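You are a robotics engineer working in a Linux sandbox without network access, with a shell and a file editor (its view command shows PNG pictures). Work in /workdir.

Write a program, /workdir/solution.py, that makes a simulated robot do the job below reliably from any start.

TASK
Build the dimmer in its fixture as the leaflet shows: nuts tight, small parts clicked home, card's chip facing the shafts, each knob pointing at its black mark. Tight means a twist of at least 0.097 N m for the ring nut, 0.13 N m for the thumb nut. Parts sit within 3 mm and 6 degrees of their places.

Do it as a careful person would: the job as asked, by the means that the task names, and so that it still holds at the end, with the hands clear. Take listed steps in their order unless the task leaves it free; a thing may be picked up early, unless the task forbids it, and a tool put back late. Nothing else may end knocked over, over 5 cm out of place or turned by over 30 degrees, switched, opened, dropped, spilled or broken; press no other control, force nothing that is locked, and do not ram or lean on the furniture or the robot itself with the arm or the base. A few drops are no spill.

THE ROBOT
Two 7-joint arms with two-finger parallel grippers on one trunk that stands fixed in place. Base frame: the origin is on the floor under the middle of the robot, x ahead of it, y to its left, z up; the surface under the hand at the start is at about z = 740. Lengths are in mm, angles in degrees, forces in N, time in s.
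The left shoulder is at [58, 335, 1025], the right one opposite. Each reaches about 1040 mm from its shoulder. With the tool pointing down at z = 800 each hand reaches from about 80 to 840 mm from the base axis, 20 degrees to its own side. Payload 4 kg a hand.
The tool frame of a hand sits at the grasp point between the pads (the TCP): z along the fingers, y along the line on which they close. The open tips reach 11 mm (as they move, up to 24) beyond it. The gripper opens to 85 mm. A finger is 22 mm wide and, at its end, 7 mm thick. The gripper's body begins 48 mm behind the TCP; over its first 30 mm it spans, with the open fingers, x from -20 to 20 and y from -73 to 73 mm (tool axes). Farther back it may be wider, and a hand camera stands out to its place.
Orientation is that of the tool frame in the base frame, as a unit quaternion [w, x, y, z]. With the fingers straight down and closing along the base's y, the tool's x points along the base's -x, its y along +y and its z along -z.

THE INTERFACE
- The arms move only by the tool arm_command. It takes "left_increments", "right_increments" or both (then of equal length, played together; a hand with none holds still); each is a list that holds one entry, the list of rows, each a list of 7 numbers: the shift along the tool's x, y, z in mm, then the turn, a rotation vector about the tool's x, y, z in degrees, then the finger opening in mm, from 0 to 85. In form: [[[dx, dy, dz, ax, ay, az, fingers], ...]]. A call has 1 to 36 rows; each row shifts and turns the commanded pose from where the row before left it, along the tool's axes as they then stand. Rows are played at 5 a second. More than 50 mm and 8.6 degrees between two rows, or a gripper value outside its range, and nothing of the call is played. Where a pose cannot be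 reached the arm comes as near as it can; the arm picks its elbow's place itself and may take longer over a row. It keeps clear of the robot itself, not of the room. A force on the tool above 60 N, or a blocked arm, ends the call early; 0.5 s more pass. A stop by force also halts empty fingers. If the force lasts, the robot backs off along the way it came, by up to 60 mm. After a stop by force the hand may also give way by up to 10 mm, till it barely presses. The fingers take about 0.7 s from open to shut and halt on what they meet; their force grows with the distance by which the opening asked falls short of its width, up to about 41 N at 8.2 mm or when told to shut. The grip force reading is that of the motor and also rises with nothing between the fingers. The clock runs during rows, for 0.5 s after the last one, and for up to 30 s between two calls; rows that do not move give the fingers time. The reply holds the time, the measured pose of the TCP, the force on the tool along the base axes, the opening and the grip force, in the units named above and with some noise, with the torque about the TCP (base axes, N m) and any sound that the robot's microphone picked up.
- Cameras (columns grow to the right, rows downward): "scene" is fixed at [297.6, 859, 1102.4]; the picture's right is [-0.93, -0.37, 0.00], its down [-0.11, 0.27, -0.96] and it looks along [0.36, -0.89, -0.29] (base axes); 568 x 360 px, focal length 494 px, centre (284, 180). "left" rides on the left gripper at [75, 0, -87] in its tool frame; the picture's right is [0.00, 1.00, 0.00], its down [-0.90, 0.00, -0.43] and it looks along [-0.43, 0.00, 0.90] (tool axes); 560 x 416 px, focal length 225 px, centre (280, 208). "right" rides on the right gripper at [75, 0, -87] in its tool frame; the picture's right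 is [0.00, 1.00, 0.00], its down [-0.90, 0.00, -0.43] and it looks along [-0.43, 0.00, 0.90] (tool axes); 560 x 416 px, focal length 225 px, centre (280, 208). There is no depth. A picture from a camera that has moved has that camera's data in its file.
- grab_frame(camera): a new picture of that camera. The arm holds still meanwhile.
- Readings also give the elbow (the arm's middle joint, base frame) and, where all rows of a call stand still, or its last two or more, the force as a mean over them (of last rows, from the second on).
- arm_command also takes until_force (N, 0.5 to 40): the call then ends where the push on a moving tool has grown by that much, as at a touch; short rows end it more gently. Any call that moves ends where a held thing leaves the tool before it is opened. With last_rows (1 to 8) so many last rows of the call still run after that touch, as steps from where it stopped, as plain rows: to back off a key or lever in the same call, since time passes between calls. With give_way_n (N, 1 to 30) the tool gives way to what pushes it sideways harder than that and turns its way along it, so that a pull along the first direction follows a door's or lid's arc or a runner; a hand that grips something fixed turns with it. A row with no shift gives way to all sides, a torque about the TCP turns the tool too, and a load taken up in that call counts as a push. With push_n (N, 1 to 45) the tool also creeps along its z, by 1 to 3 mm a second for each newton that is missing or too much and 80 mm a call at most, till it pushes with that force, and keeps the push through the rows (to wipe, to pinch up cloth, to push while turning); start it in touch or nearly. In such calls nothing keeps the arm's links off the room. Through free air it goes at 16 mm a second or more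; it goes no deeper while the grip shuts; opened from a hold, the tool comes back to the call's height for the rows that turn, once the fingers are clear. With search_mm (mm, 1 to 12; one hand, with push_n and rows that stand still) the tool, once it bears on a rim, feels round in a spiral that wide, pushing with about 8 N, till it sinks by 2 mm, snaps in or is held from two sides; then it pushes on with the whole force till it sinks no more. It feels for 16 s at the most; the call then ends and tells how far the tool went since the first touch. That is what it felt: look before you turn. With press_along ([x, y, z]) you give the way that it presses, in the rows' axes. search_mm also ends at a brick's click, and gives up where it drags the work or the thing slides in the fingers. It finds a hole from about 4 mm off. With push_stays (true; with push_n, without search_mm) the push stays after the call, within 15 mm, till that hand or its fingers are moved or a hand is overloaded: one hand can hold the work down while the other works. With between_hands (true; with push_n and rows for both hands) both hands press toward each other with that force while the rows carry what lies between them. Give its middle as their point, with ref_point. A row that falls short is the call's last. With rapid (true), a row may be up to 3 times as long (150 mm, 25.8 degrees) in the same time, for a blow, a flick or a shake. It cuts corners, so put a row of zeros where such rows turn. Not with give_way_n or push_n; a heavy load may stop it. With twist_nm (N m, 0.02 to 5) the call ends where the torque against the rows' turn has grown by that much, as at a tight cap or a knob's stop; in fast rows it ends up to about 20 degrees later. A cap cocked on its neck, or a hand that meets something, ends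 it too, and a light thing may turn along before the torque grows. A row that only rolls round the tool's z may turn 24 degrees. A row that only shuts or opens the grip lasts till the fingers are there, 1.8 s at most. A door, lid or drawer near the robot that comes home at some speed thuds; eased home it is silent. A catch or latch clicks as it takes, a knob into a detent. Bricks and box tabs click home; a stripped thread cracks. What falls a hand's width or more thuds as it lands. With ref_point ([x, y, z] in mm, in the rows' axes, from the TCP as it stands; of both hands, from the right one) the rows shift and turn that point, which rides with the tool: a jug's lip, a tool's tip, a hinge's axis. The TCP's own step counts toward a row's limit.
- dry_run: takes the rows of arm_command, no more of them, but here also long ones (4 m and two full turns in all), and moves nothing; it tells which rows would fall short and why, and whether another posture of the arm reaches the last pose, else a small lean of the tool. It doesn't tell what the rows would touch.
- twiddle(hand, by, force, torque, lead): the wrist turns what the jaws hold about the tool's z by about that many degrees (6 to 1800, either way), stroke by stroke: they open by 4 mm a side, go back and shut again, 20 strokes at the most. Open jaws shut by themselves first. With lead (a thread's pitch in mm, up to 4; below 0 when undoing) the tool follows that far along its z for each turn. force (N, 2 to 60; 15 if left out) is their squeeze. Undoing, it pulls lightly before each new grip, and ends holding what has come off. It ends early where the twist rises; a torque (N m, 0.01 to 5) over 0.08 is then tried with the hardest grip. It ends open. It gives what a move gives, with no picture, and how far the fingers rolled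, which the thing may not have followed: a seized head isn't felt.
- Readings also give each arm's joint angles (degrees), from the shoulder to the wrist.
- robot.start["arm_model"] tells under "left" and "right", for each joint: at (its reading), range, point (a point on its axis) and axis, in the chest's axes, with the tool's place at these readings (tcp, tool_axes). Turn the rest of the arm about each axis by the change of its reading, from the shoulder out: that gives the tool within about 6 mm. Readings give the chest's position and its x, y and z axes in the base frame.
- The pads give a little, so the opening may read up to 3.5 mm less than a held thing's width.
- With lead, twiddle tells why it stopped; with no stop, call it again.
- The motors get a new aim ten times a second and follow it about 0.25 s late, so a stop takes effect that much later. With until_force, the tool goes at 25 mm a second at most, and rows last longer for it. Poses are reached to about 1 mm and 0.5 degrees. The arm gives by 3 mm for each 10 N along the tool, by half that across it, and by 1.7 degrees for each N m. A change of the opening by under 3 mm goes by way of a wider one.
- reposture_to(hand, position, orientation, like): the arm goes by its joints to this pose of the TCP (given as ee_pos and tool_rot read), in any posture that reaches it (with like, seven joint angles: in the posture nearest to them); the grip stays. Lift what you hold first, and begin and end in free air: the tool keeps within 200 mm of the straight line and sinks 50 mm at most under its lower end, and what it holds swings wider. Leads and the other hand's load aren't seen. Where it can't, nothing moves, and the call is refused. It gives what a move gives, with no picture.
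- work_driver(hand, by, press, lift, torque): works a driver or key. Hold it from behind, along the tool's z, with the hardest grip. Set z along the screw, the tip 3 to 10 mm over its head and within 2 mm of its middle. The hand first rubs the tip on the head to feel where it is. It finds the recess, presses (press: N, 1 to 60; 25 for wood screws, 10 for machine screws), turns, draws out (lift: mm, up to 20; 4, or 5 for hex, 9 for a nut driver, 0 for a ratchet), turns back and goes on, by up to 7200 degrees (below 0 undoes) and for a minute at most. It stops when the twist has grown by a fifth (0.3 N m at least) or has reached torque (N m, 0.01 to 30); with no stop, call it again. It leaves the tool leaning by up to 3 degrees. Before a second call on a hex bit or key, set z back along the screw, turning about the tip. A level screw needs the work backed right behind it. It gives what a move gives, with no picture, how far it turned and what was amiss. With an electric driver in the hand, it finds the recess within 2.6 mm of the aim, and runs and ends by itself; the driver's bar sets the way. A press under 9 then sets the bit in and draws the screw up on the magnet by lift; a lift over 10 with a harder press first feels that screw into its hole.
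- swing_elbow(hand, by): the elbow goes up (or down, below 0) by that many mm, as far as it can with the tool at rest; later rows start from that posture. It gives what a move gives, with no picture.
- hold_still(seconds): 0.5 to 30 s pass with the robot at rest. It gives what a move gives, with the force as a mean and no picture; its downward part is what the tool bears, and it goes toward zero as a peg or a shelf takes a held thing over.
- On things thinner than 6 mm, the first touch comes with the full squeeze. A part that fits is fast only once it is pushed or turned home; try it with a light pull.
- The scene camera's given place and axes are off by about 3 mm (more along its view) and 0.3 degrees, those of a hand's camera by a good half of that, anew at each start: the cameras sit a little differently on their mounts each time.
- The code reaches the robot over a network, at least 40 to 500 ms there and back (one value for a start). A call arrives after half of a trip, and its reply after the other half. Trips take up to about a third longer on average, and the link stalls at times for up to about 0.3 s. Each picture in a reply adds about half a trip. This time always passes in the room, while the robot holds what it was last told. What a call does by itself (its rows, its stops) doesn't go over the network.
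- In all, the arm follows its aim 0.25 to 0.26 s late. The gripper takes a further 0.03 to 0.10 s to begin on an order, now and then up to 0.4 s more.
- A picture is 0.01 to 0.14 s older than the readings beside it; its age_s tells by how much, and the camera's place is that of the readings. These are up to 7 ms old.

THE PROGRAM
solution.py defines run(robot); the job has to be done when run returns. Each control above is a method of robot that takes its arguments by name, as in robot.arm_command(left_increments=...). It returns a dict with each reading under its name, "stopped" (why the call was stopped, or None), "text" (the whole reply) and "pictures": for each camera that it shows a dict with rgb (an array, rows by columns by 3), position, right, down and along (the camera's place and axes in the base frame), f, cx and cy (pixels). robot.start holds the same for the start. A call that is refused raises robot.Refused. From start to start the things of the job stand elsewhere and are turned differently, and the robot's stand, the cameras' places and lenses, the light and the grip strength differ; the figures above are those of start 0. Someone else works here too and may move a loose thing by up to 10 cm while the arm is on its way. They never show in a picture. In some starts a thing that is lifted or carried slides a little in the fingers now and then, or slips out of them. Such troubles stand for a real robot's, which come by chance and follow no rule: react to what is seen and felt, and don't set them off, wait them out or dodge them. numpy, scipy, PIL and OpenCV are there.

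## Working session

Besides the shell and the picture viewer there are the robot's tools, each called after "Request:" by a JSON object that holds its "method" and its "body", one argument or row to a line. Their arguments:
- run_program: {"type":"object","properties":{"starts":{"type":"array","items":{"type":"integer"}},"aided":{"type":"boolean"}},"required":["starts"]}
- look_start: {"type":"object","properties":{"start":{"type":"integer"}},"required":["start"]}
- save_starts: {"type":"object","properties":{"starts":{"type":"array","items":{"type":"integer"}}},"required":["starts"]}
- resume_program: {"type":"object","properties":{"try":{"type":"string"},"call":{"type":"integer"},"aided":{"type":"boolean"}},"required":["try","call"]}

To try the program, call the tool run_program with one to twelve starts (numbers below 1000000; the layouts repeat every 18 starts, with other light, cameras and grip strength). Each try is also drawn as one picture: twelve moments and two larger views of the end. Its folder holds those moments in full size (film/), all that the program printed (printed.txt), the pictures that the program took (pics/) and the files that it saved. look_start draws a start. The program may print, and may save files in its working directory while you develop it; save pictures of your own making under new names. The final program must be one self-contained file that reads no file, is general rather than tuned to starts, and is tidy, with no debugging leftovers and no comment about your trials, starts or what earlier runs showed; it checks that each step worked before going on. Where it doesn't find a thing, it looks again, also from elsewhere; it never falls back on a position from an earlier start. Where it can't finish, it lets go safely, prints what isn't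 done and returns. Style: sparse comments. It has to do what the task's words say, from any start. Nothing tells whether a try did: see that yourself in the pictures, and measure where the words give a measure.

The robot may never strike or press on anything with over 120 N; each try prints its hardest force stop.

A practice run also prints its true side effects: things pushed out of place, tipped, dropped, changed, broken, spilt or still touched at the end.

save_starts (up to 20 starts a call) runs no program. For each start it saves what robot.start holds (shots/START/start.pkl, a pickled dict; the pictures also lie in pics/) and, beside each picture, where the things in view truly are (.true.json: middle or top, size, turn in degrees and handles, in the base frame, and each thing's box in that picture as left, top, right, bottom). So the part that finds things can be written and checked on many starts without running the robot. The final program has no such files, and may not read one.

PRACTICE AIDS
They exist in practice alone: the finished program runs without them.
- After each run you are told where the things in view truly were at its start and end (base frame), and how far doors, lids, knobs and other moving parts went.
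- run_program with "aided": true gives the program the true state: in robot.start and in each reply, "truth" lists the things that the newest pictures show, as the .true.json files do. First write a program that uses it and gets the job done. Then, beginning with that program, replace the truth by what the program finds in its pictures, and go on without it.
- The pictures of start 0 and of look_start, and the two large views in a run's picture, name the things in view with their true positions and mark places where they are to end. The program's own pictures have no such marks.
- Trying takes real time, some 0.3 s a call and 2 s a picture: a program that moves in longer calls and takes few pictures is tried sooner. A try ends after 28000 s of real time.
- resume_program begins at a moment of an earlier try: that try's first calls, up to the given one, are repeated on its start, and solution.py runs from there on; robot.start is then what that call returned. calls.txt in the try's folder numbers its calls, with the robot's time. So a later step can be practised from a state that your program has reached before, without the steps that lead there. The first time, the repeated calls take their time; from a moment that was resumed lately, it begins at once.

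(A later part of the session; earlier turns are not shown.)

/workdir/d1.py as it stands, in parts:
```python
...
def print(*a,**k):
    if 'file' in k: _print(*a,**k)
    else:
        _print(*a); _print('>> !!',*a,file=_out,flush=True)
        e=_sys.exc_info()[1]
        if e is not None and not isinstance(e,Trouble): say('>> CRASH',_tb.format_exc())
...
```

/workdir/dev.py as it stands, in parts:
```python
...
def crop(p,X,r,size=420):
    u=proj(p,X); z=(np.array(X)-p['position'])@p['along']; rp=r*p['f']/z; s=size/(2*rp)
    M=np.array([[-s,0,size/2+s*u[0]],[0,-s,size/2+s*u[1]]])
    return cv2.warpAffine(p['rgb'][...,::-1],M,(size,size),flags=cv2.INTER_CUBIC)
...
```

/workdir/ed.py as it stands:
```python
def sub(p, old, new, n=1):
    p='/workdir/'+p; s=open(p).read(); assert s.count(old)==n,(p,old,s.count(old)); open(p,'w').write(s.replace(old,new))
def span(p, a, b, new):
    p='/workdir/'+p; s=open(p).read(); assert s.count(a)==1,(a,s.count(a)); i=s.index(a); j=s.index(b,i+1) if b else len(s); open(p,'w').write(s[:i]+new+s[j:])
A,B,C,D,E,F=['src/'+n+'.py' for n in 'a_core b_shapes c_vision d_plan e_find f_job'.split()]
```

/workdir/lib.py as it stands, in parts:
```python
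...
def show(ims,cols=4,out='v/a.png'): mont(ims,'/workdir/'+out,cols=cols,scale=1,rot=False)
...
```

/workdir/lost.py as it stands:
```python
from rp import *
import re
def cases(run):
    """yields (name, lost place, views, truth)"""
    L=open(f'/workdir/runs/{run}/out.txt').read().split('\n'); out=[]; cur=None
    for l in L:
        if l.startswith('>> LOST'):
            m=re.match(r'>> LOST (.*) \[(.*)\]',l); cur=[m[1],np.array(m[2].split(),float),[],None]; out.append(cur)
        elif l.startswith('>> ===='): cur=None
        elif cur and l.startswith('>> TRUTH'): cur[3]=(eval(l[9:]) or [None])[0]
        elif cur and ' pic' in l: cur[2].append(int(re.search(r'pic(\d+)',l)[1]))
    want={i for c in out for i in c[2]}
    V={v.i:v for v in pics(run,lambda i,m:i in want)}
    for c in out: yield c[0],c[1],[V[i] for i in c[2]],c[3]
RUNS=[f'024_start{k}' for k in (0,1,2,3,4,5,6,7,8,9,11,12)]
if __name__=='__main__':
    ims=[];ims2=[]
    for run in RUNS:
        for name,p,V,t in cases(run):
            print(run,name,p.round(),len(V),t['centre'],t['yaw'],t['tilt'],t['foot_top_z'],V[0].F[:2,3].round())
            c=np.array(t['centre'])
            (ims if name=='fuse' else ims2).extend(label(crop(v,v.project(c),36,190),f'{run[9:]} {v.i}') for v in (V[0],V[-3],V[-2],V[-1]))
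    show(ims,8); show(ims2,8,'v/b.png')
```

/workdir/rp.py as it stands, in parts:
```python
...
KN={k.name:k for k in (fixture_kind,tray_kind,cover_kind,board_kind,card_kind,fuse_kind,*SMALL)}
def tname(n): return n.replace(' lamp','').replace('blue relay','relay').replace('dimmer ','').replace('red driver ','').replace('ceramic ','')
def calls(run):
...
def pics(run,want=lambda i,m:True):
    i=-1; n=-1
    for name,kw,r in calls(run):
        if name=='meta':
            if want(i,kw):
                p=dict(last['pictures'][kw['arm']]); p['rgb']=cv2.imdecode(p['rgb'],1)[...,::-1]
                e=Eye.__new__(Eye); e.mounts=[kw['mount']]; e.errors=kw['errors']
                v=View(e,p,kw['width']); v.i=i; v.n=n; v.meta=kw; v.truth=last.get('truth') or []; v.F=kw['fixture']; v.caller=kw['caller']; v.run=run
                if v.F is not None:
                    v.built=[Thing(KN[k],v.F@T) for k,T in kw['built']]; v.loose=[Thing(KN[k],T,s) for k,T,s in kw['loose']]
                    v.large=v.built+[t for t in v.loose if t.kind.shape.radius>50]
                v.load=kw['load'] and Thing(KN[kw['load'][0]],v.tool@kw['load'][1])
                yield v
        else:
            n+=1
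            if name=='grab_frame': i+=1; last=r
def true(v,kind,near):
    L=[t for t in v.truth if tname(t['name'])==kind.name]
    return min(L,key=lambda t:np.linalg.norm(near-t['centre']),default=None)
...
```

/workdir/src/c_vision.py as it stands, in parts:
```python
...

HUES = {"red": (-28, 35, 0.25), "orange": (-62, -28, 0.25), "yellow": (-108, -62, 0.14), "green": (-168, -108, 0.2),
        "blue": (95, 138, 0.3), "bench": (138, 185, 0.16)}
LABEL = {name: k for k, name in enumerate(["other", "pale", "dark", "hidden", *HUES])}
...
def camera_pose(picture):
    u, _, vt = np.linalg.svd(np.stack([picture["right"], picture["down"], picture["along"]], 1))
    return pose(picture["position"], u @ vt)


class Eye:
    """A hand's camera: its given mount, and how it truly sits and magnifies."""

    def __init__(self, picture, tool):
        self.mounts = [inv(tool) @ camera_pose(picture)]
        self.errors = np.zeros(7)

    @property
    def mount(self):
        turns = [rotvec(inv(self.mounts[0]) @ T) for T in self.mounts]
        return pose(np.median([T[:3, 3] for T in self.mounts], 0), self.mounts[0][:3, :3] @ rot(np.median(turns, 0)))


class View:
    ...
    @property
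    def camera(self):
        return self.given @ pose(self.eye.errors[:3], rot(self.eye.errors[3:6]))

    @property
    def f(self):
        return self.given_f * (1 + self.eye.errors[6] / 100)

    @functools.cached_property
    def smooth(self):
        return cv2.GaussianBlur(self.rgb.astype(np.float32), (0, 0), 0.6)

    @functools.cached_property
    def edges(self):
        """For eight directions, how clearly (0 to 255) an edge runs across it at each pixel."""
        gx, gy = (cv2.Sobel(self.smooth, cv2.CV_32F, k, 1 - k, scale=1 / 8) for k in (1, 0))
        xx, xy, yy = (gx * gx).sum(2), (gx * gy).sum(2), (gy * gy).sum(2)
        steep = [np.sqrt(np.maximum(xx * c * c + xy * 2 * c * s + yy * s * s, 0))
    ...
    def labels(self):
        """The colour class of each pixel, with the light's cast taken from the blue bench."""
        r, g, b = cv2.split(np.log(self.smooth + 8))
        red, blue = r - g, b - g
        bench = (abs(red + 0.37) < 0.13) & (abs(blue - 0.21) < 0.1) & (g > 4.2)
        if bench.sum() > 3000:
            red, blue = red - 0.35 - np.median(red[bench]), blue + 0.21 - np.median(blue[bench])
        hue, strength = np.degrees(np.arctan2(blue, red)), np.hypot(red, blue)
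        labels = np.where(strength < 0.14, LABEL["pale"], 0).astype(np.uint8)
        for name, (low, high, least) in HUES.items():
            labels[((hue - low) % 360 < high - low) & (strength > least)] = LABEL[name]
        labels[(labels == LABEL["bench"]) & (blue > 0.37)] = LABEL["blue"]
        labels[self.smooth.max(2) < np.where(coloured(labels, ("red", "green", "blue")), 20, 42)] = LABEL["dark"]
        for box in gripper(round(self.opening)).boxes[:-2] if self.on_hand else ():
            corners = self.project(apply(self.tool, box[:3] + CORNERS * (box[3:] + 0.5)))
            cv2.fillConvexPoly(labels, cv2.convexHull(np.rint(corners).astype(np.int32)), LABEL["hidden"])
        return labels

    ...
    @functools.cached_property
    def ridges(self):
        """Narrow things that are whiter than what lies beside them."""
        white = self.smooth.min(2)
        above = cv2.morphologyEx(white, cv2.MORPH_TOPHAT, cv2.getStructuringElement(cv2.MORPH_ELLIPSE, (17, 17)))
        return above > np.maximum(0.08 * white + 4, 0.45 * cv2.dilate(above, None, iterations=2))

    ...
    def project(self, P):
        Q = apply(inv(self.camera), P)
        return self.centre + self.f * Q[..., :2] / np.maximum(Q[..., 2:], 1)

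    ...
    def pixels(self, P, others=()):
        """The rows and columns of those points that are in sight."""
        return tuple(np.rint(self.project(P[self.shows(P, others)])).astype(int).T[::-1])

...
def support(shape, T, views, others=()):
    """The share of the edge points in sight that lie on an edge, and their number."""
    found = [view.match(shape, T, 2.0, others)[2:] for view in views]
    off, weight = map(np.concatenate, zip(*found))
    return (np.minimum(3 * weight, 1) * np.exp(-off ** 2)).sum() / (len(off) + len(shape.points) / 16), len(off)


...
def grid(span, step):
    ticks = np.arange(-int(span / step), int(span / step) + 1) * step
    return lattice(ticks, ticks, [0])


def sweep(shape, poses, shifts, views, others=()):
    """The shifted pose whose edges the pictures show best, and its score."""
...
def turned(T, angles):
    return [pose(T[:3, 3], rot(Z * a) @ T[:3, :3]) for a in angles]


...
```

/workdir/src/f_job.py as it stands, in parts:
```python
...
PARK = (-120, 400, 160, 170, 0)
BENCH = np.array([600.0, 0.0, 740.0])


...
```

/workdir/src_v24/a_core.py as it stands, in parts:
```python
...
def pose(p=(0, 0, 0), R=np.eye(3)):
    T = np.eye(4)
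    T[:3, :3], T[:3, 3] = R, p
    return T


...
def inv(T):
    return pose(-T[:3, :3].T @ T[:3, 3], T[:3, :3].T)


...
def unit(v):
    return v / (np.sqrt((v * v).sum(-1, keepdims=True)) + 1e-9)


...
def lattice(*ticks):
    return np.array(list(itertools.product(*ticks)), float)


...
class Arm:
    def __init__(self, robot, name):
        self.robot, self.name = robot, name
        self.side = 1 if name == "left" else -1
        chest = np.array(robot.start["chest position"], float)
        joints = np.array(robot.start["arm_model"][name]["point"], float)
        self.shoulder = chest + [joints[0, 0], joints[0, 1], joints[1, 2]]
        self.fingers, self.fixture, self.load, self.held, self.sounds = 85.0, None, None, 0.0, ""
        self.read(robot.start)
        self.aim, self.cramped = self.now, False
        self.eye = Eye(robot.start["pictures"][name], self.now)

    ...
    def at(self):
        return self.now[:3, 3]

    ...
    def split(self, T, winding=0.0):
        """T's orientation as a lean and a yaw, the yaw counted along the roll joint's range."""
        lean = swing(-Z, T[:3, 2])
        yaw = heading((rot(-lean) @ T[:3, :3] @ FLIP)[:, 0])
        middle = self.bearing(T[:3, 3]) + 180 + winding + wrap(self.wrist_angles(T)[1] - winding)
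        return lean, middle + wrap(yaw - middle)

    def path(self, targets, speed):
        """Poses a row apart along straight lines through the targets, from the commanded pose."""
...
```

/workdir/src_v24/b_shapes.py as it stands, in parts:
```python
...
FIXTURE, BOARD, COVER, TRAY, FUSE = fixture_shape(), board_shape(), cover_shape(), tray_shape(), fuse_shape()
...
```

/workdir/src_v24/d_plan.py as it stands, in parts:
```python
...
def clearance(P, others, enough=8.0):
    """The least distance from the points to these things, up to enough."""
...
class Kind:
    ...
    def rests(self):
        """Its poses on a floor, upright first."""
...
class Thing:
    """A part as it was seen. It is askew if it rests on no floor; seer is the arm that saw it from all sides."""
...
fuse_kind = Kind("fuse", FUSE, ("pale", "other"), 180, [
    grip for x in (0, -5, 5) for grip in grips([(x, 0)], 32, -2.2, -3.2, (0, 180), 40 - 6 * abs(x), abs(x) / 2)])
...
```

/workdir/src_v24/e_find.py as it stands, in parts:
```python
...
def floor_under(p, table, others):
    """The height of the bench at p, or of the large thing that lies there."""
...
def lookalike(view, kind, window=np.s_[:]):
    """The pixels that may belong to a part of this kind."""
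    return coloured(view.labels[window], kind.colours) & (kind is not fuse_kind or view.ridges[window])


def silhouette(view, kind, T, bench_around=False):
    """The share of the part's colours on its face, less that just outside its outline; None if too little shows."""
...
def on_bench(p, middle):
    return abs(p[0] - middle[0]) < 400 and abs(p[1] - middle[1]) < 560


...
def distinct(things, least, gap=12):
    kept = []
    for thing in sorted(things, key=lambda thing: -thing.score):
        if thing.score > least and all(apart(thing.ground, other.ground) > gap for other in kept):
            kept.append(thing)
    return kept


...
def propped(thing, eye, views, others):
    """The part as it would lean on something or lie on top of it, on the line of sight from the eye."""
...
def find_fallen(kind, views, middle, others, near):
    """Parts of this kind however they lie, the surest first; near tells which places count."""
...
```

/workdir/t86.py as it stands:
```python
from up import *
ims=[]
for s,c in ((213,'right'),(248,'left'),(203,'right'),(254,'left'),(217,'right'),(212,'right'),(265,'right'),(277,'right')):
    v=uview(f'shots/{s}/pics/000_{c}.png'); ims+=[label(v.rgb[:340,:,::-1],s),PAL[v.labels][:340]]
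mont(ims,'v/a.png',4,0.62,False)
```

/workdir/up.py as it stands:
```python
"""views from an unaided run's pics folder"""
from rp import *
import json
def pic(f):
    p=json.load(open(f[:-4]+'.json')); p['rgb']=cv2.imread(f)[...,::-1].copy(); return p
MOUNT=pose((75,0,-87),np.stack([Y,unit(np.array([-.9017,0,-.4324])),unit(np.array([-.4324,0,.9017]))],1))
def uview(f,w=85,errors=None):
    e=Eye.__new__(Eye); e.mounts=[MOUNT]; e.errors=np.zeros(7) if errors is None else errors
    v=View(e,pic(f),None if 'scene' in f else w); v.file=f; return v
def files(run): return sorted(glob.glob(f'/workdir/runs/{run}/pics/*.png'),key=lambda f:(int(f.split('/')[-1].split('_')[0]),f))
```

View /workdir/v/a.png

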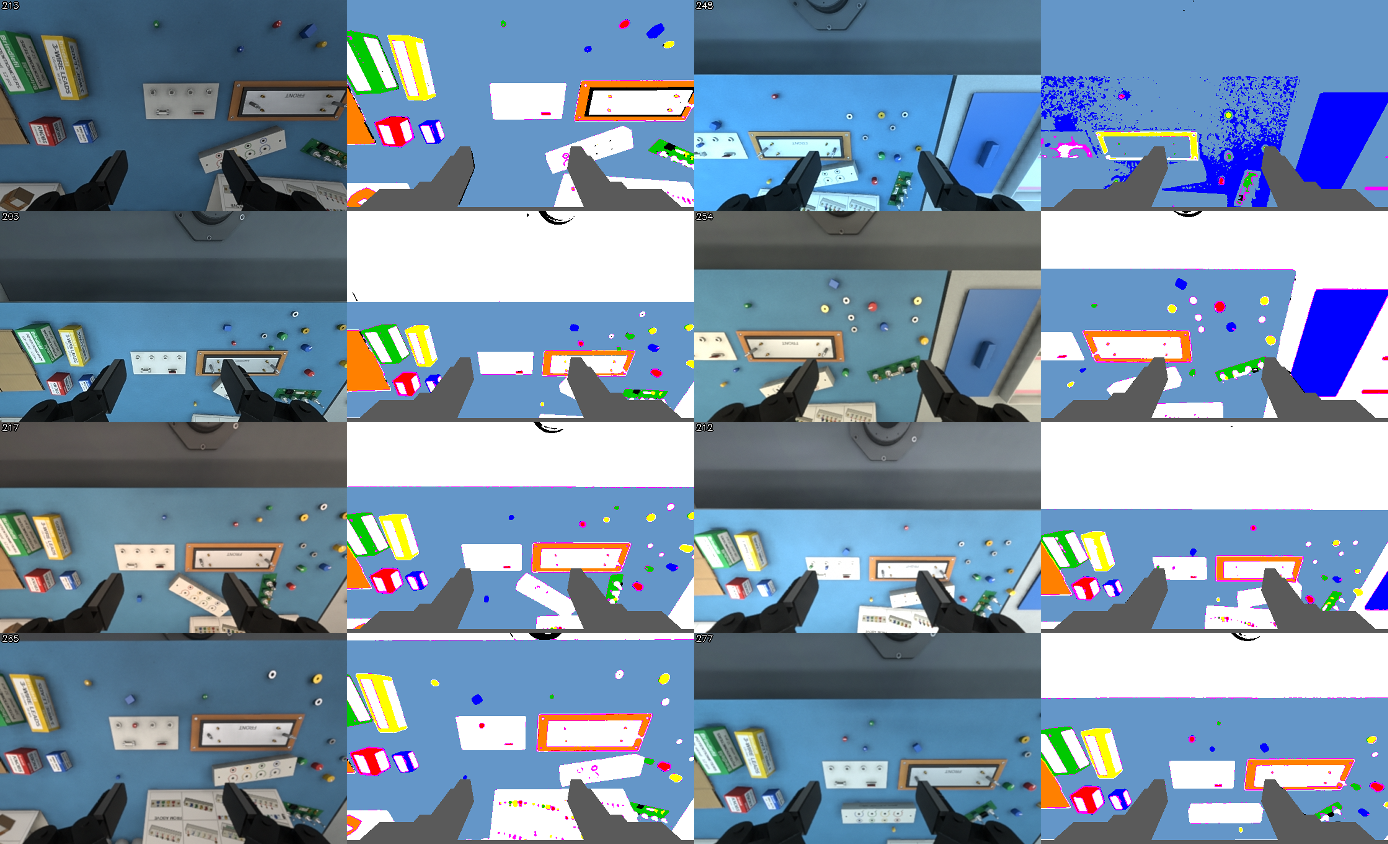

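```bash
cd /workdir && cat t44.py && (python t44.py 022_start17 > b17.txt & python t44.py 022_start10 > b10.txt; wait; tail -n 12 b17.txt | cut -c1-150); ls -la runs/*/calls.pkl | awk '{print $9}' | sed 's/runs.//;s/.calls.pkl//' | tr '\n' ' '
```

```text
# regression of find_small on hover views (target's score) and survey views (recall, false ones)
from rp import *
H=[];miss=[];false=[];n=0
for run in sys.argv[1:]:
    S=[]
    for v in pics(run,lambda i,m:m['caller'][-1]=='look_closely' or 'survey' in m['caller']):
        if 'survey' in v.caller:
            if len(S)<4: S.append(v)
            continue
        if S and len(S)==4:
            large=v.large; found=find_small(S,v.F[:3,3],large); tr={(t['name'],*np.round(t['centre'][:2])):t for w in S for t in w.truth if tname(t['name']) in [k.name for k in SMALL]}
            for t in tr.values():
                n+=1
                if not any(f.kind.name==tname(t['name']) and f.score>.5 and np.linalg.norm(f.at[:2]-t['centre'][:2])<8 for f in found): miss.append((run,t['name'],t['centre']))
            false+=[(run,f.kind.name,f.at.round(),round(f.score,2)) for f in found if f.score>.5 and any(f.kind.name==tname(t['name']) for t in tr.values()) and f.kind not in NUTS and not any(f.kind.name==tname(t['name']) and np.linalg.norm(f.at[:2]-t['centre'][:2])<8 for t in tr.values())]
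            S.append(None)
        p=apply(v.tool,Z*60); ts=[t for t in v.truth if tname(t['name']) in [k.name for k in SMALL] and np.linalg.norm(p[:2]-t['centre'][:2])<22 and t['centre'][2]<758 and t['tilt']<10]
        for t in ts[:1]:
            f=[f for f in find_small([v],v.F[:3,3],v.large,lambda q:np.linalg.norm(q[:2]-t['centre'][:2])<20) if f.kind.name==tname(t['name'])]
            H.append((f[0].score if f else 0,np.linalg.norm(f[0].at[:2]-t['centre'][:2]) if f else 9,run,v.i,t['name']))
print(len(H),'hover',np.percentile([h[0] for h in H],[0,2,10,50]),np.percentile([h[1] for h in H],[50,90,100]),[(round(h[0],2),*h[2:]) for h in H if h[0]<.72])
print(n,'survey miss',miss); print('false',false)
15 hover [0.71 0.73 0.78 0.92] [0.78 1.21 1.48] [(np.float64(0.71), '022_start17', 49, 'blue lamp lens')]
15 survey miss []
false []
006_start12 006_start16 007_start12 008_start12 009_start12 010_start12 011_start12 012_start12 013_start12 016_start1 016_start10 016_start3 016_start4 016_start5 016_start6 016_start7 016_start8 016_start9 017_start0 018_start1 018_start3 018_start5 018_start7 019_start13 019_start2 019_start7 020_start1 020_start10 020_start16 020_start2 020_start3 020_start4 020_start6 020_start7 020_start8 021_start11 021_start12 021_start13 021_start14 021_start16 021_start17 021_start3 021_start4 021_start5 021_start7 022_start1 022_start10 022_start13 022_start15 022_start17 022_start2 022_start3 022_start6 022_start7 022_start8 022_start9 024_start0 024_start1 024_start11 024_start12 024_start2 024_start3 024_start4 024_start5 024_start6 024_start7 024_start8 024_start9 025_start0 025_start1 025_start11 025_start12 025_start2 025_start3 025_start4 025_start5 025_start6 025_start7 025_start8 025_start9 
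```

```bash
cd /workdir && export OMP_NUM_THREADS=1 && (python t44.py 022_start17 022_start10 022_start15 022_start1 022_start2 > b0.txt & python t44.py 021_start11 021_start12 021_start13 021_start14 021_start16 > b1.txt; wait); cat b0.txt b1.txt | sed 's/np.float64//g' | cut -c1-330
cat > e81.py <<'E'
from ed import *
sub(F,'BENCH = np.array([600.0, 0.0, 740.0])\n','')
sub(C,'HUES = {','BENCH, BENCH_TINT = np.array([600.0, 0.0, 740.0]), np.array([0.665, 1.0, 1.22])\nHUES = {')
span(C,'class Eye:','    @property\n    def mount','''class Eye:
    """A camera: its given mount, how it truly sits and magnifies, and the gains that undo its colour cast."""

    def __init__(self, picture, tool, opening=None):
        self.mounts = [inv(tool) @ camera_pose(picture)]
        self.errors, self.gains = np.zeros(7), np.ones(3)
        rgb = picture["rgb"][View(self, picture, opening).pixels(BENCH + X * 90 + grid(170, 5) * (1, 2.2, 1))] + 1.0
        if len(rgb) > 50:
            blueness = rgb[:, 2] / rgb[:, 0]
            bench = np.median(rgb[blueness >= np.median(blueness)], 0)
            self.gains = BENCH_TINT * max(bench[1], 120) / bench

''')
sub(C,'''        return cv2.GaussianBlur(self.rgb.astype(np.float32), (0, 0), 0.6)
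''','''        balanced = np.minimum(self.rgb * self.eye.gains, 255 * self.eye.gains.min())
        return cv2.GaussianBlur(balanced.astype(np.float32), (0, 0), 0.6)
''')
sub(C,"with the light's cast taken from the blue bench","with what is left of the cast taken from the blue bench")
sub(A,'Eye(robot.start["pictures"][name], self.now)','Eye(robot.start["pictures"][name], self.now, self.width)')
sub('rp.py',"e.errors=kw['errors']\n","e.errors=kw['errors']; e.gains=gains[kw['arm']]\n")
sub('rp.py',"        if name=='meta':\n","        if name=='start': gains={h:Eye(r['pictures'][h],camera_pose(r['pictures'][h])@inv(MOUNT),85).gains if h in r.get('pictures',{}) else np.ones(3) for h in ('left','right')}\n        if name=='meta':\n")
sub('rp.py',"def tname(","MOUNT=pose((75,0,-87),np.stack([Y,unit(np.array([-.9017,0,-.4324])),unit(np.array([-.4324,0,.9017]))],1))\ndef tname(")
span('up.py','MOUNT=','def files','''def uview(f,w=85,errors=None):
    d,n=os.path.split(f); p0=pic(d+'/000_'+n.split('_')[1]); w=None if 'scene' in f else w
    e=Eye(p0,camera_pose(p0)@inv(MOUNT),w and 85); e.errors=np.zeros(7) if errors is None else errors
    v=View(e,pic(f),w); v.file=f; return v
''')
E
python e81.py; (python t44.py 022_start17 022_start10 022_start15 022_start1 022_start2 > c0.txt & python t44.py 021_start11 021_start12 021_start13 021_start14 021_start16 > c1.txt; wait); cat c0.txt c1.txt | sed 's/np.float64//g' | cut -c1-330; python t85.py | sed 's/np.float64//g' | cut -c1-260; python t86.py
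```

```text
75 hover [0.59 0.66 0.8  0.92] [0.77 1.23 1.65] [((0.71), '022_start17', 49, 'blue lamp lens'), ((0.62), '022_start10', 54, 'yellow lamp lens'), ((0.59), '022_start2', 43, 'red lamp lens')]
73 survey miss []
false []
72 hover [0.59 0.7  0.82 0.91] [0.84 1.38 1.93] [((0.65), '021_start11', 42, 'red lamp lens'), ((0.59), '021_start16', 61, 'green lamp lens')]
70 survey miss [('021_start11', 'blue lamp lens', [619.0, -123.0, 749.0]), ('021_start12', 'ring nut', [594.0, 382.0, 744.0]), ('021_start16', 'ring nut', [603.0, 275.0, 744.0])]
false [('021_start14', 'yellow lens', array([659., 126., 754.]), (0.53))]
75 hover [0.58 0.67 0.8  0.92] [0.76 1.22 1.66] [((0.71), '022_start17', 49, 'blue lamp lens'), ((0.63), '022_start10', 54, 'yellow lamp lens'), ((0.58), '022_start2', 43, 'red lamp lens')]
73 survey miss []
false []
72 hover [0.59 0.7  0.82 0.92] [0.85 1.37 1.92] [((0.65), '021_start11', 42, 'red lamp lens'), ((0.59), '021_start16', 61, 'green lamp lens')]
70 survey miss [('021_start11', 'blue lamp lens', [619.0, -123.0, 749.0]), ('021_start12', 'ring nut', [594.0, 382.0, 744.0]), ('021_start16', 'ring nut', [603.0, 275.0, 744.0])]
false [('021_start14', 'yellow lens', array([659., 126., 754.]), (0.53))]
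201 [0. 0.] 0.49206522
203 [0. 0.] 0.49311596
209 [0. 0.] 0.48253343
234 [0. 0.] 0.47789857
255 [0. 0.] 0.49454108
bright tried 110.0 173.0 | low [(213, 'r', (84.0)), (278, 'l', (104.0)), (282, 'l', (104.0)), (268, 'l', (106.0))] high [(212, 'r', (186.0)), (209, 'l', (178.0)), (0, 'l', (173.0)), (209, 'r', (173.0))]
red tried -0.465 -0.335 | low [(248, 'l', (-0.665)), (203, 'r', (-0.499)), (277, 'r', (-0.497)), (284, 'r', (-0.466))] high [(217, 'r', (-0.299)), (276, 'l', (-0.311)), (209, 'r', (-0.316)), (297, 'l', (-0.324))]
blue tried 0.136 0.257 | low [(254, 'l', (0.106)), (217, 'r', (0.119)), (229, 'l', (0.136)), (112, 'l', (0.136))] high [(248, 'l', (0.348)), (4, 'l', (0.257)), (213, 'r', (0.24)), (203, 'r', (0.238))]
grain tried 0.816 2.082 | low [(210, 'l', (0.789)), (251, 'r', (0.792)), (225, 'r', (0.805)), (265, 'r', (0.805))] high [(113, 'r', (2.082)), (218, 'l', (1.91)), (248, 'l', (1.868)), (241, 'r', (1.868))]
sharp tried 1.57 2.498 | low [(289, 'l', (1.52)), (251, 'r', (1.537)), (234, 'r', (1.55)), (203, 'l', (1.56))] high [(268, 'l', (2.582)), (233, 'l', (2.572)), (208, 'r', (2.558)), (218, 'l', (2.554))]
benchshare tried 0.046 0.368 | low [(6, 'l', (0.046)), (111, 'l', (0.095)), (201, 'l', (0.103)), (273, 'r', (0.105))] high [(213, 'r', (0.448)), (265, 'r', (0.41)), (297, 'r', (0.399)), (225, 'r', (0.379))]
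```

View /workdir/v/a.png

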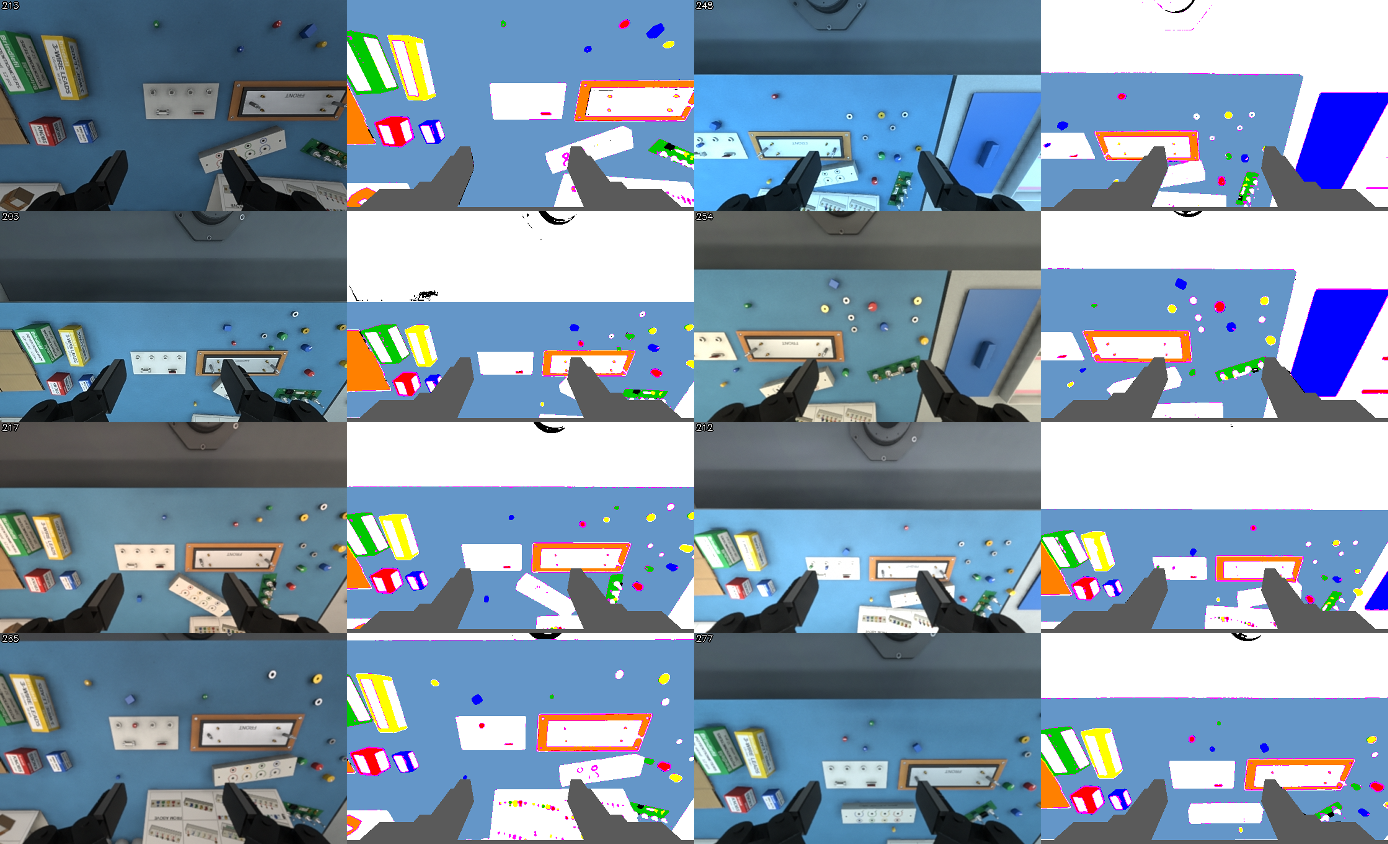

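```bash
cd /workdir && export OMP_NUM_THREADS=1 && cat > t87.py <<'E'
from rp import *
from lost import cases, RUNS
def all_cases():
    for run,idx in (('025_start3',range(74,81)),('025_start5',range(78,85))):
        V=list(pics(run,lambda i,m:i in idx)); yield run,V[0].F[:3,3]+(12,-73,0),V,true(V[0],fuse_kind,np.zeros(3))
    for run in RUNS:
        for name,p,V,t in cases(run):
            if name=='fuse': yield run,p,V[-3:]+V[:-3],t
def by_edges(views,p,table,others):
    found=[]
    for corner in p+grid(60,40)+(20,20,0)*np.ones(3)*0:
        pass
    for tile in lattice(range(-60,61,30),range(-60,61,30),[0])+(*p[:2],0):
        shifts=grid(15,1.5)
        if floor_under(tile,table,others)<=table: continue
        shifts[:,2]=[floor_under(tile+s,table,others) for s in shifts]
        T,s=sweep(FUSE,turned(pose(tile)@fuse_kind.rests[0],range(0,180,10)),shifts,views)
        found.append(Thing(fuse_kind,T,s))
    out=[]
    for g in distinct(found,0)[:5]:
        th=propped(g,g.at+Z*100,views,others); th.score=support(*th,views,others)[0]
        out.append((th,g.score,[round(support(*th,[v],others)[0],2) for v in views],max(support(FUSE,th.pose@pose(Y*y),views,others)[0] for y in (-32,32))))
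    return out
if __name__=='__main__':
  for k,(run,p,V,t) in enumerate(all_cases()):
    t0=time.process_time(); out=by_edges(V[:3],p,V[0].F[2,3],V[-1].large)
    print(run,(t['centre']-V[0].F[:3,3]).round(),f'{time.process_time()-t0:.0f}s')
    for th,s,sv,on in sorted(out,key=lambda o:-o[0].score)[:2]: print('    d=%.0f sweep %.2f sup %.2f'%(np.linalg.norm(th.centre-t['centre']),s,th.score),*sv,'on %.2f'%on)
E
python t87.py
```

```text
025_start3 [   8. -117.   18.] 4s
    d=108 sweep 0.61 sup 0.74 0.71 0.72 0.64 on 0.67
    d=82 sweep 0.61 sup 0.74 0.76 0.72 0.6 on 0.70
025_start5 [  15. -119.   16.] 4s
    d=1 sweep 0.49 sup 0.75 0.72 0.71 0.73 on 0.24
    d=94 sweep 0.61 sup 0.65 0.58 0.55 0.6 on 0.71
024_start0 [  16. -170.    6.] 3s
    d=113 sweep 0.43 sup 0.72 0.76 0.5 0.07 on 0.73
    d=98 sweep 0.52 sup 0.67 0.75 0.48 0.52 on 0.27
024_start1 [  41. -166.    4.] 3s
    d=107 sweep 0.43 sup 0.69 0.71 0.72 0.54 on 0.41
    d=69 sweep 0.39 sup 0.62 0.63 0.75 0.42 on 0.54
024_start2 [  15. -143.   10.] 3s
    d=86 sweep 0.56 sup 0.72 0.79 0.52 0.77 on 0.76
    d=1 sweep 0.47 sup 0.69 0.62 0.68 0.68 on 0.27
024_start3 [  34. -161.    3.] 3s
    d=119 sweep 0.46 sup 0.72 0.66 0.74 0.0 on 0.52
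    d=104 sweep 0.38 sup 0.68 0.72 0.73 0.5 on 0.62
024_start4 [  26. -172.    7.] 3s
    d=84 sweep 0.40 sup 0.68 0.62 0.62 0.46 on 0.55
    d=56 sweep 0.39 sup 0.67 0.6 0.76 0.55 on 0.55
024_start5 [ 67. -66.   3.] 4s
    d=118 sweep 0.45 sup 0.67 0.72 0.6 0.54 on 0.45
    d=43 sweep 0.53 sup 0.56 0.5 0.42 0.59 on 0.33
024_start6 [ 13. -42.  33.] 3s
    d=26 sweep 0.61 sup 0.76 0.77 0.64 0.74 on 0.73
    d=31 sweep 0.63 sup 0.74 0.72 0.72 0.66 on 0.71
024_start7 [  48. -169.    3.] 3s
    d=114 sweep 0.55 sup 0.68 0.71 0.61 0.0 on 0.54
    d=115 sweep 0.48 sup 0.66 0.49 0.46 0.64 on 0.33
024_start8 [  10. -174.    6.] 3s
    d=128 sweep 0.48 sup 0.72 0.72 0.0 0.0 on 0.72
    d=47 sweep 0.41 sup 0.63 0.67 0.75 0.41 on 0.57
024_start9 [  14. -170.    6.] 3s
    d=48 sweep 0.42 sup 0.69 0.68 0.77 0.52 on 0.59
    d=88 sweep 0.47 sup 0.63 0.73 0.65 0.41 on 0.54
024_start11 [  17. -160.    6.] 3s
    d=103 sweep 0.45 sup 0.78 0.81 0.62 0.55 on 0.43
    d=87 sweep 0.53 sup 0.76 0.76 0.74 0.62 on 0.73
024_start12 [  4. -74.  25.] 3s
    d=104 sweep 0.51 sup 0.80 0.68 0.8 0.71 on 0.69
    d=40 sweep 0.50 sup 0.79 0.73 0.72 0.76 on 0.55
```

```bash
cd /workdir && export OMP_NUM_THREADS=1 && cat t73.py; cat > t88.py <<'E'
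from t87 import *
ims=[]
for k,(run,p,V,t) in enumerate(all_cases()):
    if k not in (0,1,4,8): continue
    for v in V[:3]:
        u=v.project(np.array(t['centre'])); x,y=np.maximum(u.astype(int)-40,0); w=np.s_[y:y+80,x:x+80]
        r,g,b=cv2.split(np.log(v.smooth+8)); c=np.clip((g-b)*1000+100,0,255).astype(np.uint8)
        up=lambda a:cv2.resize(a if a.ndim==3 else np.dstack([a]*3),(160,160),interpolation=0)
        ims+=[up(v.smooth[w][...,::-1].astype(np.uint8)),up(c[w]),up(lookalike(v,fuse_kind)[w].astype(np.uint8)*255)]
        print(run,(r-g)[y+40,x+40].round(3),(g-b)[y+40,x+40].round(3))
    if k==8: break
show(ims,9)
E
python t88.py
```

```text
from lost import *
import sys
ims=[]
def cen(t): return apply(t.pose,np.mean(t.kind.shape.bounds,0))
for run in RUNS:
    for name,p,V,t in cases(run):
        if len(sys.argv)>1 and name not in sys.argv[1:]: continue
        k=KN[name]; c=np.array(t['centre']); v=V[0]; large=[x for x in v.large if x.at[2]>700]
        taken=[x for x in v.built+v.loose if not x.kind.large and x.score>.75]
        for tag,W in (('far',V[:-3]),('near',V[-3:])):
            t0=time.time(); f=find_fallen(k,W,v.F[:3,3],large,lambda q:on_bench(q,v.F[:3,3]) and (tag=='far' or np.linalg.norm(q-c)<150) and clearance(q[None],taken)>3)
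            hit=[x for x in f if np.linalg.norm(cen(x)-c)<15]; miss=[x for x in f if x not in hit]
            s=f'{run[9:]:3}{name:6}{tag:5}{time.time()-t0:3.0f}s '
            for x in hit[:1]:
                zz=apply(x.pose,k.shape.skin)[:,2]
                s+=f'{x.score:.2f} d={(cen(x)-c).round(1)} fall{x.fall} lean {between(x.ground[:3,2],Z):.0f} z {zz.min():.0f}..{zz.max():.0f} true {t["foot_top_z"]}'
                ims.append(label(crop(W[1],W[1].project(c),30,190,[tuple(x)]),f'{run[9:]} {x.score:.2f}'))
            print(s,'| false',[(round(x.score,2),*(cen(x)-v.F[:3,3]).astype(int).tolist()) for x in miss[:3]])
show(ims,8)
025_start3 0.041 0.054
025_start3 0.04 0.05
025_start3 0.048 0.055
025_start5 0.029 0.053
025_start5 0.028 0.045
025_start5 0.031 0.059
024_start2 0.03 0.049
024_start2 0.031 0.054
024_start2 0.034 0.047
024_start6 0.03 0.044
024_start6 0.021 0.048
024_start6 0.033 0.055
```

View /workdir/v/a.png

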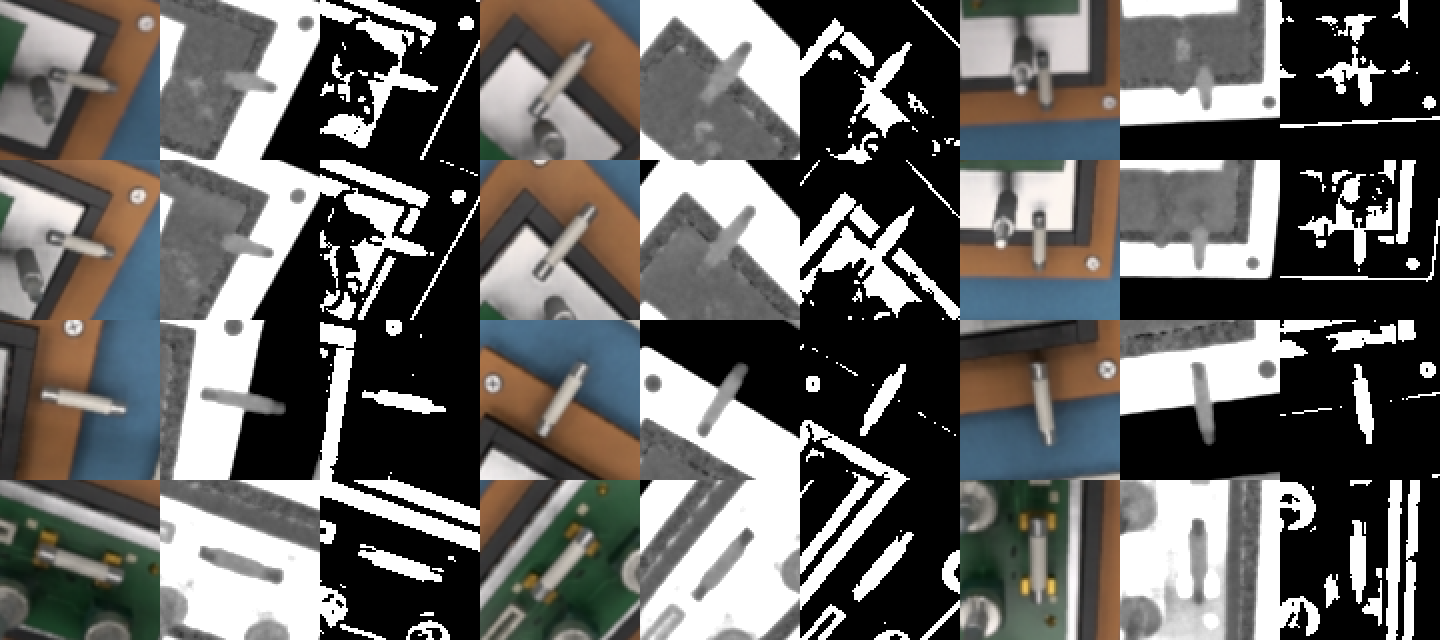

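```bash
cd /workdir && export OMP_NUM_THREADS=1 && cat > t89.py <<'E'
from t87 import *
for k,(run,p,V,t) in enumerate(all_cases()):
    if k%2!=int(sys.argv[1]): continue
    c=np.array(t['centre']); v=V[-1]; large=[x for x in v.large if x.at[2]>700]
    taken=[x for x in v.built+v.loose if not x.kind.large and x.score>.75]; s=f'{run:12}'
    for tag,W in (('all',V[:7]),('near',V[:3])):
        f=find_fallen(fuse_kind,W,v.F[:3,3],large,lambda q:on_bench(q,v.F[:3,3]) and (tag=='all' or np.linalg.norm(q-c)<150) and clearance(q[None],taken)>3)
        hit=[x for x in f if np.linalg.norm(x.centre-c)<15]; miss=[x for x in f if x not in hit]
        s+=f' | {tag} '+''.join(f'{x.score:.2f} d={(x.centre-c).round(1)}' for x in hit[:1])+' false '+''.join(f'{x.score:.2f}' for x in miss[:1])
    print(s,flush=True)
E
(python t89.py 0 > b0.txt & python t89.py 1 > b1.txt; wait); cat b0.txt b1.txt | sort
python - <<'E'
from ed import *
span(C,'    def ridges(self):','    @functools.cached_property\n    def glints','''    def ceramic(self):
        """Narrow things that are whiter than what lies beside them, or creamier than the sheet metal under them."""
        white, warmth = self.smooth.min(2), np.log((self.smooth[..., 0] + 8) / (self.smooth[..., 2] + 8))
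        above = cv2.morphologyEx(white, cv2.MORPH_TOPHAT, cv2.getStructuringElement(cv2.MORPH_ELLIPSE, (17, 17)))
        found = above > np.maximum(0.08 * white + 4, 0.45 * cv2.dilate(above, None, iterations=2))
        light = (self.labels == LABEL["pale"]) & (white > 85)
        sheet = cv2.erode(np.uint8(light & (warmth < 0.045)), None, iterations=5)
        if sheet.any():
            creamy = light & (warmth > np.median(warmth[sheet > 0]) + 0.04)
            found = np.where(cv2.dilate(sheet, None, iterations=16), creamy, found)
        return found

''')
sub(E,'view.ridges[window]','view.ceramic[window]')
E
(python t89.py 0 > b0.txt & python t89.py 1 > b1.txt; wait); echo; cat b0.txt b1.txt | sort
```

```text
024_start0   | all 0.77 d=[-0.1  0.  -0.4] false 0.50 | near 0.78 d=[-0.2  0.1 -0.4] false 0.42
024_start1   | all 0.83 d=[-0.1 -0.4 -1.6] false 0.38 | near 0.80 d=[-0.1 -0.3 -1.6] false 0.54
024_start11  | all 0.85 d=[ 0.3 -0.4  0.1] false 0.32 | near 0.87 d=[ 0.3 -0.3 -0. ] false 0.33
024_start12  | all 0.60 d=[ 0.8  0.3 -1.5] false 0.71 | near 0.66 d=[ 0.7  0.5 -1.5] false 
024_start2   | all 0.82 d=[ 0.5 -1.  -0.5] false 0.59 | near 0.81 d=[ 0.5 -1.  -0.4] false 0.39
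024_start3   | all 0.83 d=[ 0.9 -0.6 -1.2] false 0.41 | near 0.85 d=[ 1.  -0.2 -1.2] false 0.39
024_start4   | all 0.71 d=[-0.  -0.9 -2.1] false 0.51 | near 0.74 d=[ 0.2 -1.  -1.2] false 
024_start5   | all 0.48 d=[-0.5  0.8 -0.8] false 0.38 | near 0.48 d=[-0.7  1.  -0.8] false 0.41
024_start6   | all 0.74 d=[-1.1  0.3  0.1] false 0.50 | near 0.73 d=[-1.1  0.3  0.4] false 
024_start7   | all 0.79 d=[-0.6 -1.3 -0.8] false 0.47 | near 0.81 d=[-0.8 -1.  -0.8] false 0.47
024_start8   | all 0.82 d=[-0.3  1.1 -0.9] false 0.36 | near 0.81 d=[-0.3  1.1 -1. ] false 0.36
024_start9   | all 0.80 d=[ 0.8  0.1 -1.5] false 0.53 | near 0.78 d=[ 0.8 -0.  -1.6] false 0.34
025_start3   | all  false  | near 0.48 d=[ 0.5 -1.2 -3.4] false 0.38
025_start5   | all  false  | near  false 0.43

024_start0   | all 0.72 d=[-0.1 -0.1 -0.2] false 0.50 | near 0.78 d=[-0.2  0.1 -0.4] false 0.42
024_start1   | all 0.83 d=[-0.1 -0.4 -1.6] false 0.38 | near 0.80 d=[-0.1 -0.3 -1.6] false 0.68
024_start11  | all 0.85 d=[ 0.3 -0.4  0.1] false 0.32 | near 0.87 d=[ 0.3 -0.3 -0. ] false 0.33
024_start12  | all 0.65 d=[ 0.8  0.3 -1.5] false 0.71 | near 0.71 d=[ 0.7  0.4 -1.5] false 
024_start2   | all 0.86 d=[ 0.5 -1.  -0.5] false 0.59 | near 0.85 d=[ 0.5 -1.1 -0.5] false 0.39
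024_start3   | all 0.83 d=[ 0.9 -0.6 -1.2] false 0.49 | near 0.85 d=[ 1.  -0.2 -1.2] false 0.39
024_start4   | all 0.71 d=[-0.  -0.9 -2.1] false 0.51 | near 0.74 d=[ 0.2 -1.  -1.2] false 
024_start5   | all 0.48 d=[-0.5  0.8 -0.8] false 0.38 | near 0.48 d=[-0.7  1.  -0.8] false 0.40
024_start6   | all 0.74 d=[-1.1  0.3  0.1] false 0.50 | near 0.73 d=[-1.1  0.3  0.4] false 
024_start7   | all 0.79 d=[-0.6 -1.3 -0.8] false 0.44 | near 0.81 d=[-0.8 -1.  -0.8] false 0.47
024_start8   | all 0.82 d=[-0.3  1.1 -0.9] false 0.36 | near 0.81 d=[-0.3  1.1 -1. ] false 0.42
024_start9   | all 0.56 d=[ 0.7  0.1 -1.5] false 0.53 | near 0.78 d=[ 0.8 -0.  -1.6] false 
025_start3   | all 0.65 d=[ 1.2 -0.1  0.8] false  | near 0.69 d=[ 1.1 -0.1  0.4] false 0.38
025_start5   | all 0.48 d=[-1.3 -0.3 -1.5] false  | near 0.52 d=[-1.4 -0.6 -1.5] false 0.43
```

```bash
cd /workdir && export OMP_NUM_THREADS=1 && cat > t88.py <<'E'
from t87 import *
ims=[]
for k,(run,p,V,t) in enumerate(all_cases()):
    if run not in ('025_start5','024_start5','024_start1'): continue
    c=np.array(t['centre']); w=V[-1]; large=[x for x in w.large if x.at[2]>700]
    f=find_fallen(fuse_kind,V[:3],w.F[:3,3],large,lambda q:np.linalg.norm(q-c)<150)
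    th=[x for x in f if (np.linalg.norm(x.centre-c)<15)!=(run=='024_start1')][0]
    print(run,th.score,support(*th,V[:3],large),[[np.round(silhouette(v,fuse_kind,th.pose@pose(Y*y)) or 0,2).item() for v in V[:3]] for y in (0,-32,32)])
    for v in V[:3]:
        u=v.project(th.centre); x,y=np.maximum(u.astype(int)-40,0); w=np.s_[y:y+80,x:x+80]
        up=lambda a:cv2.resize(a if a.ndim==3 else np.dstack([a]*3),(200,200),interpolation=0)
        ims+=[crop(v,u,40,200,[tuple(th)]),up(lookalike(v,fuse_kind)[w].astype(np.uint8)*255)]
    if run=='024_start5': break
show(ims,6)
E
python t88.py
```

```text
025_start5 0.5194146213157939 (np.float64(0.6926921935458705), 244) [[0.58, 0.72, 0.3], [0, 0, 0.03], [0.01, -0.01, 0.02]]
024_start1 0.682422115667418 (np.float64(0.6802997501126962), 126) [[0.73, 0, 0], [0.47, -0.42, 0], [0, 0, 0]]
024_start5 0.4753467965652003 (np.float64(0.6268262777652338), 116) [[0.01, 0.56, -0.04], [-0.05, -0.09, -0.09], [-0.02, -0.01, -0.04]]
```

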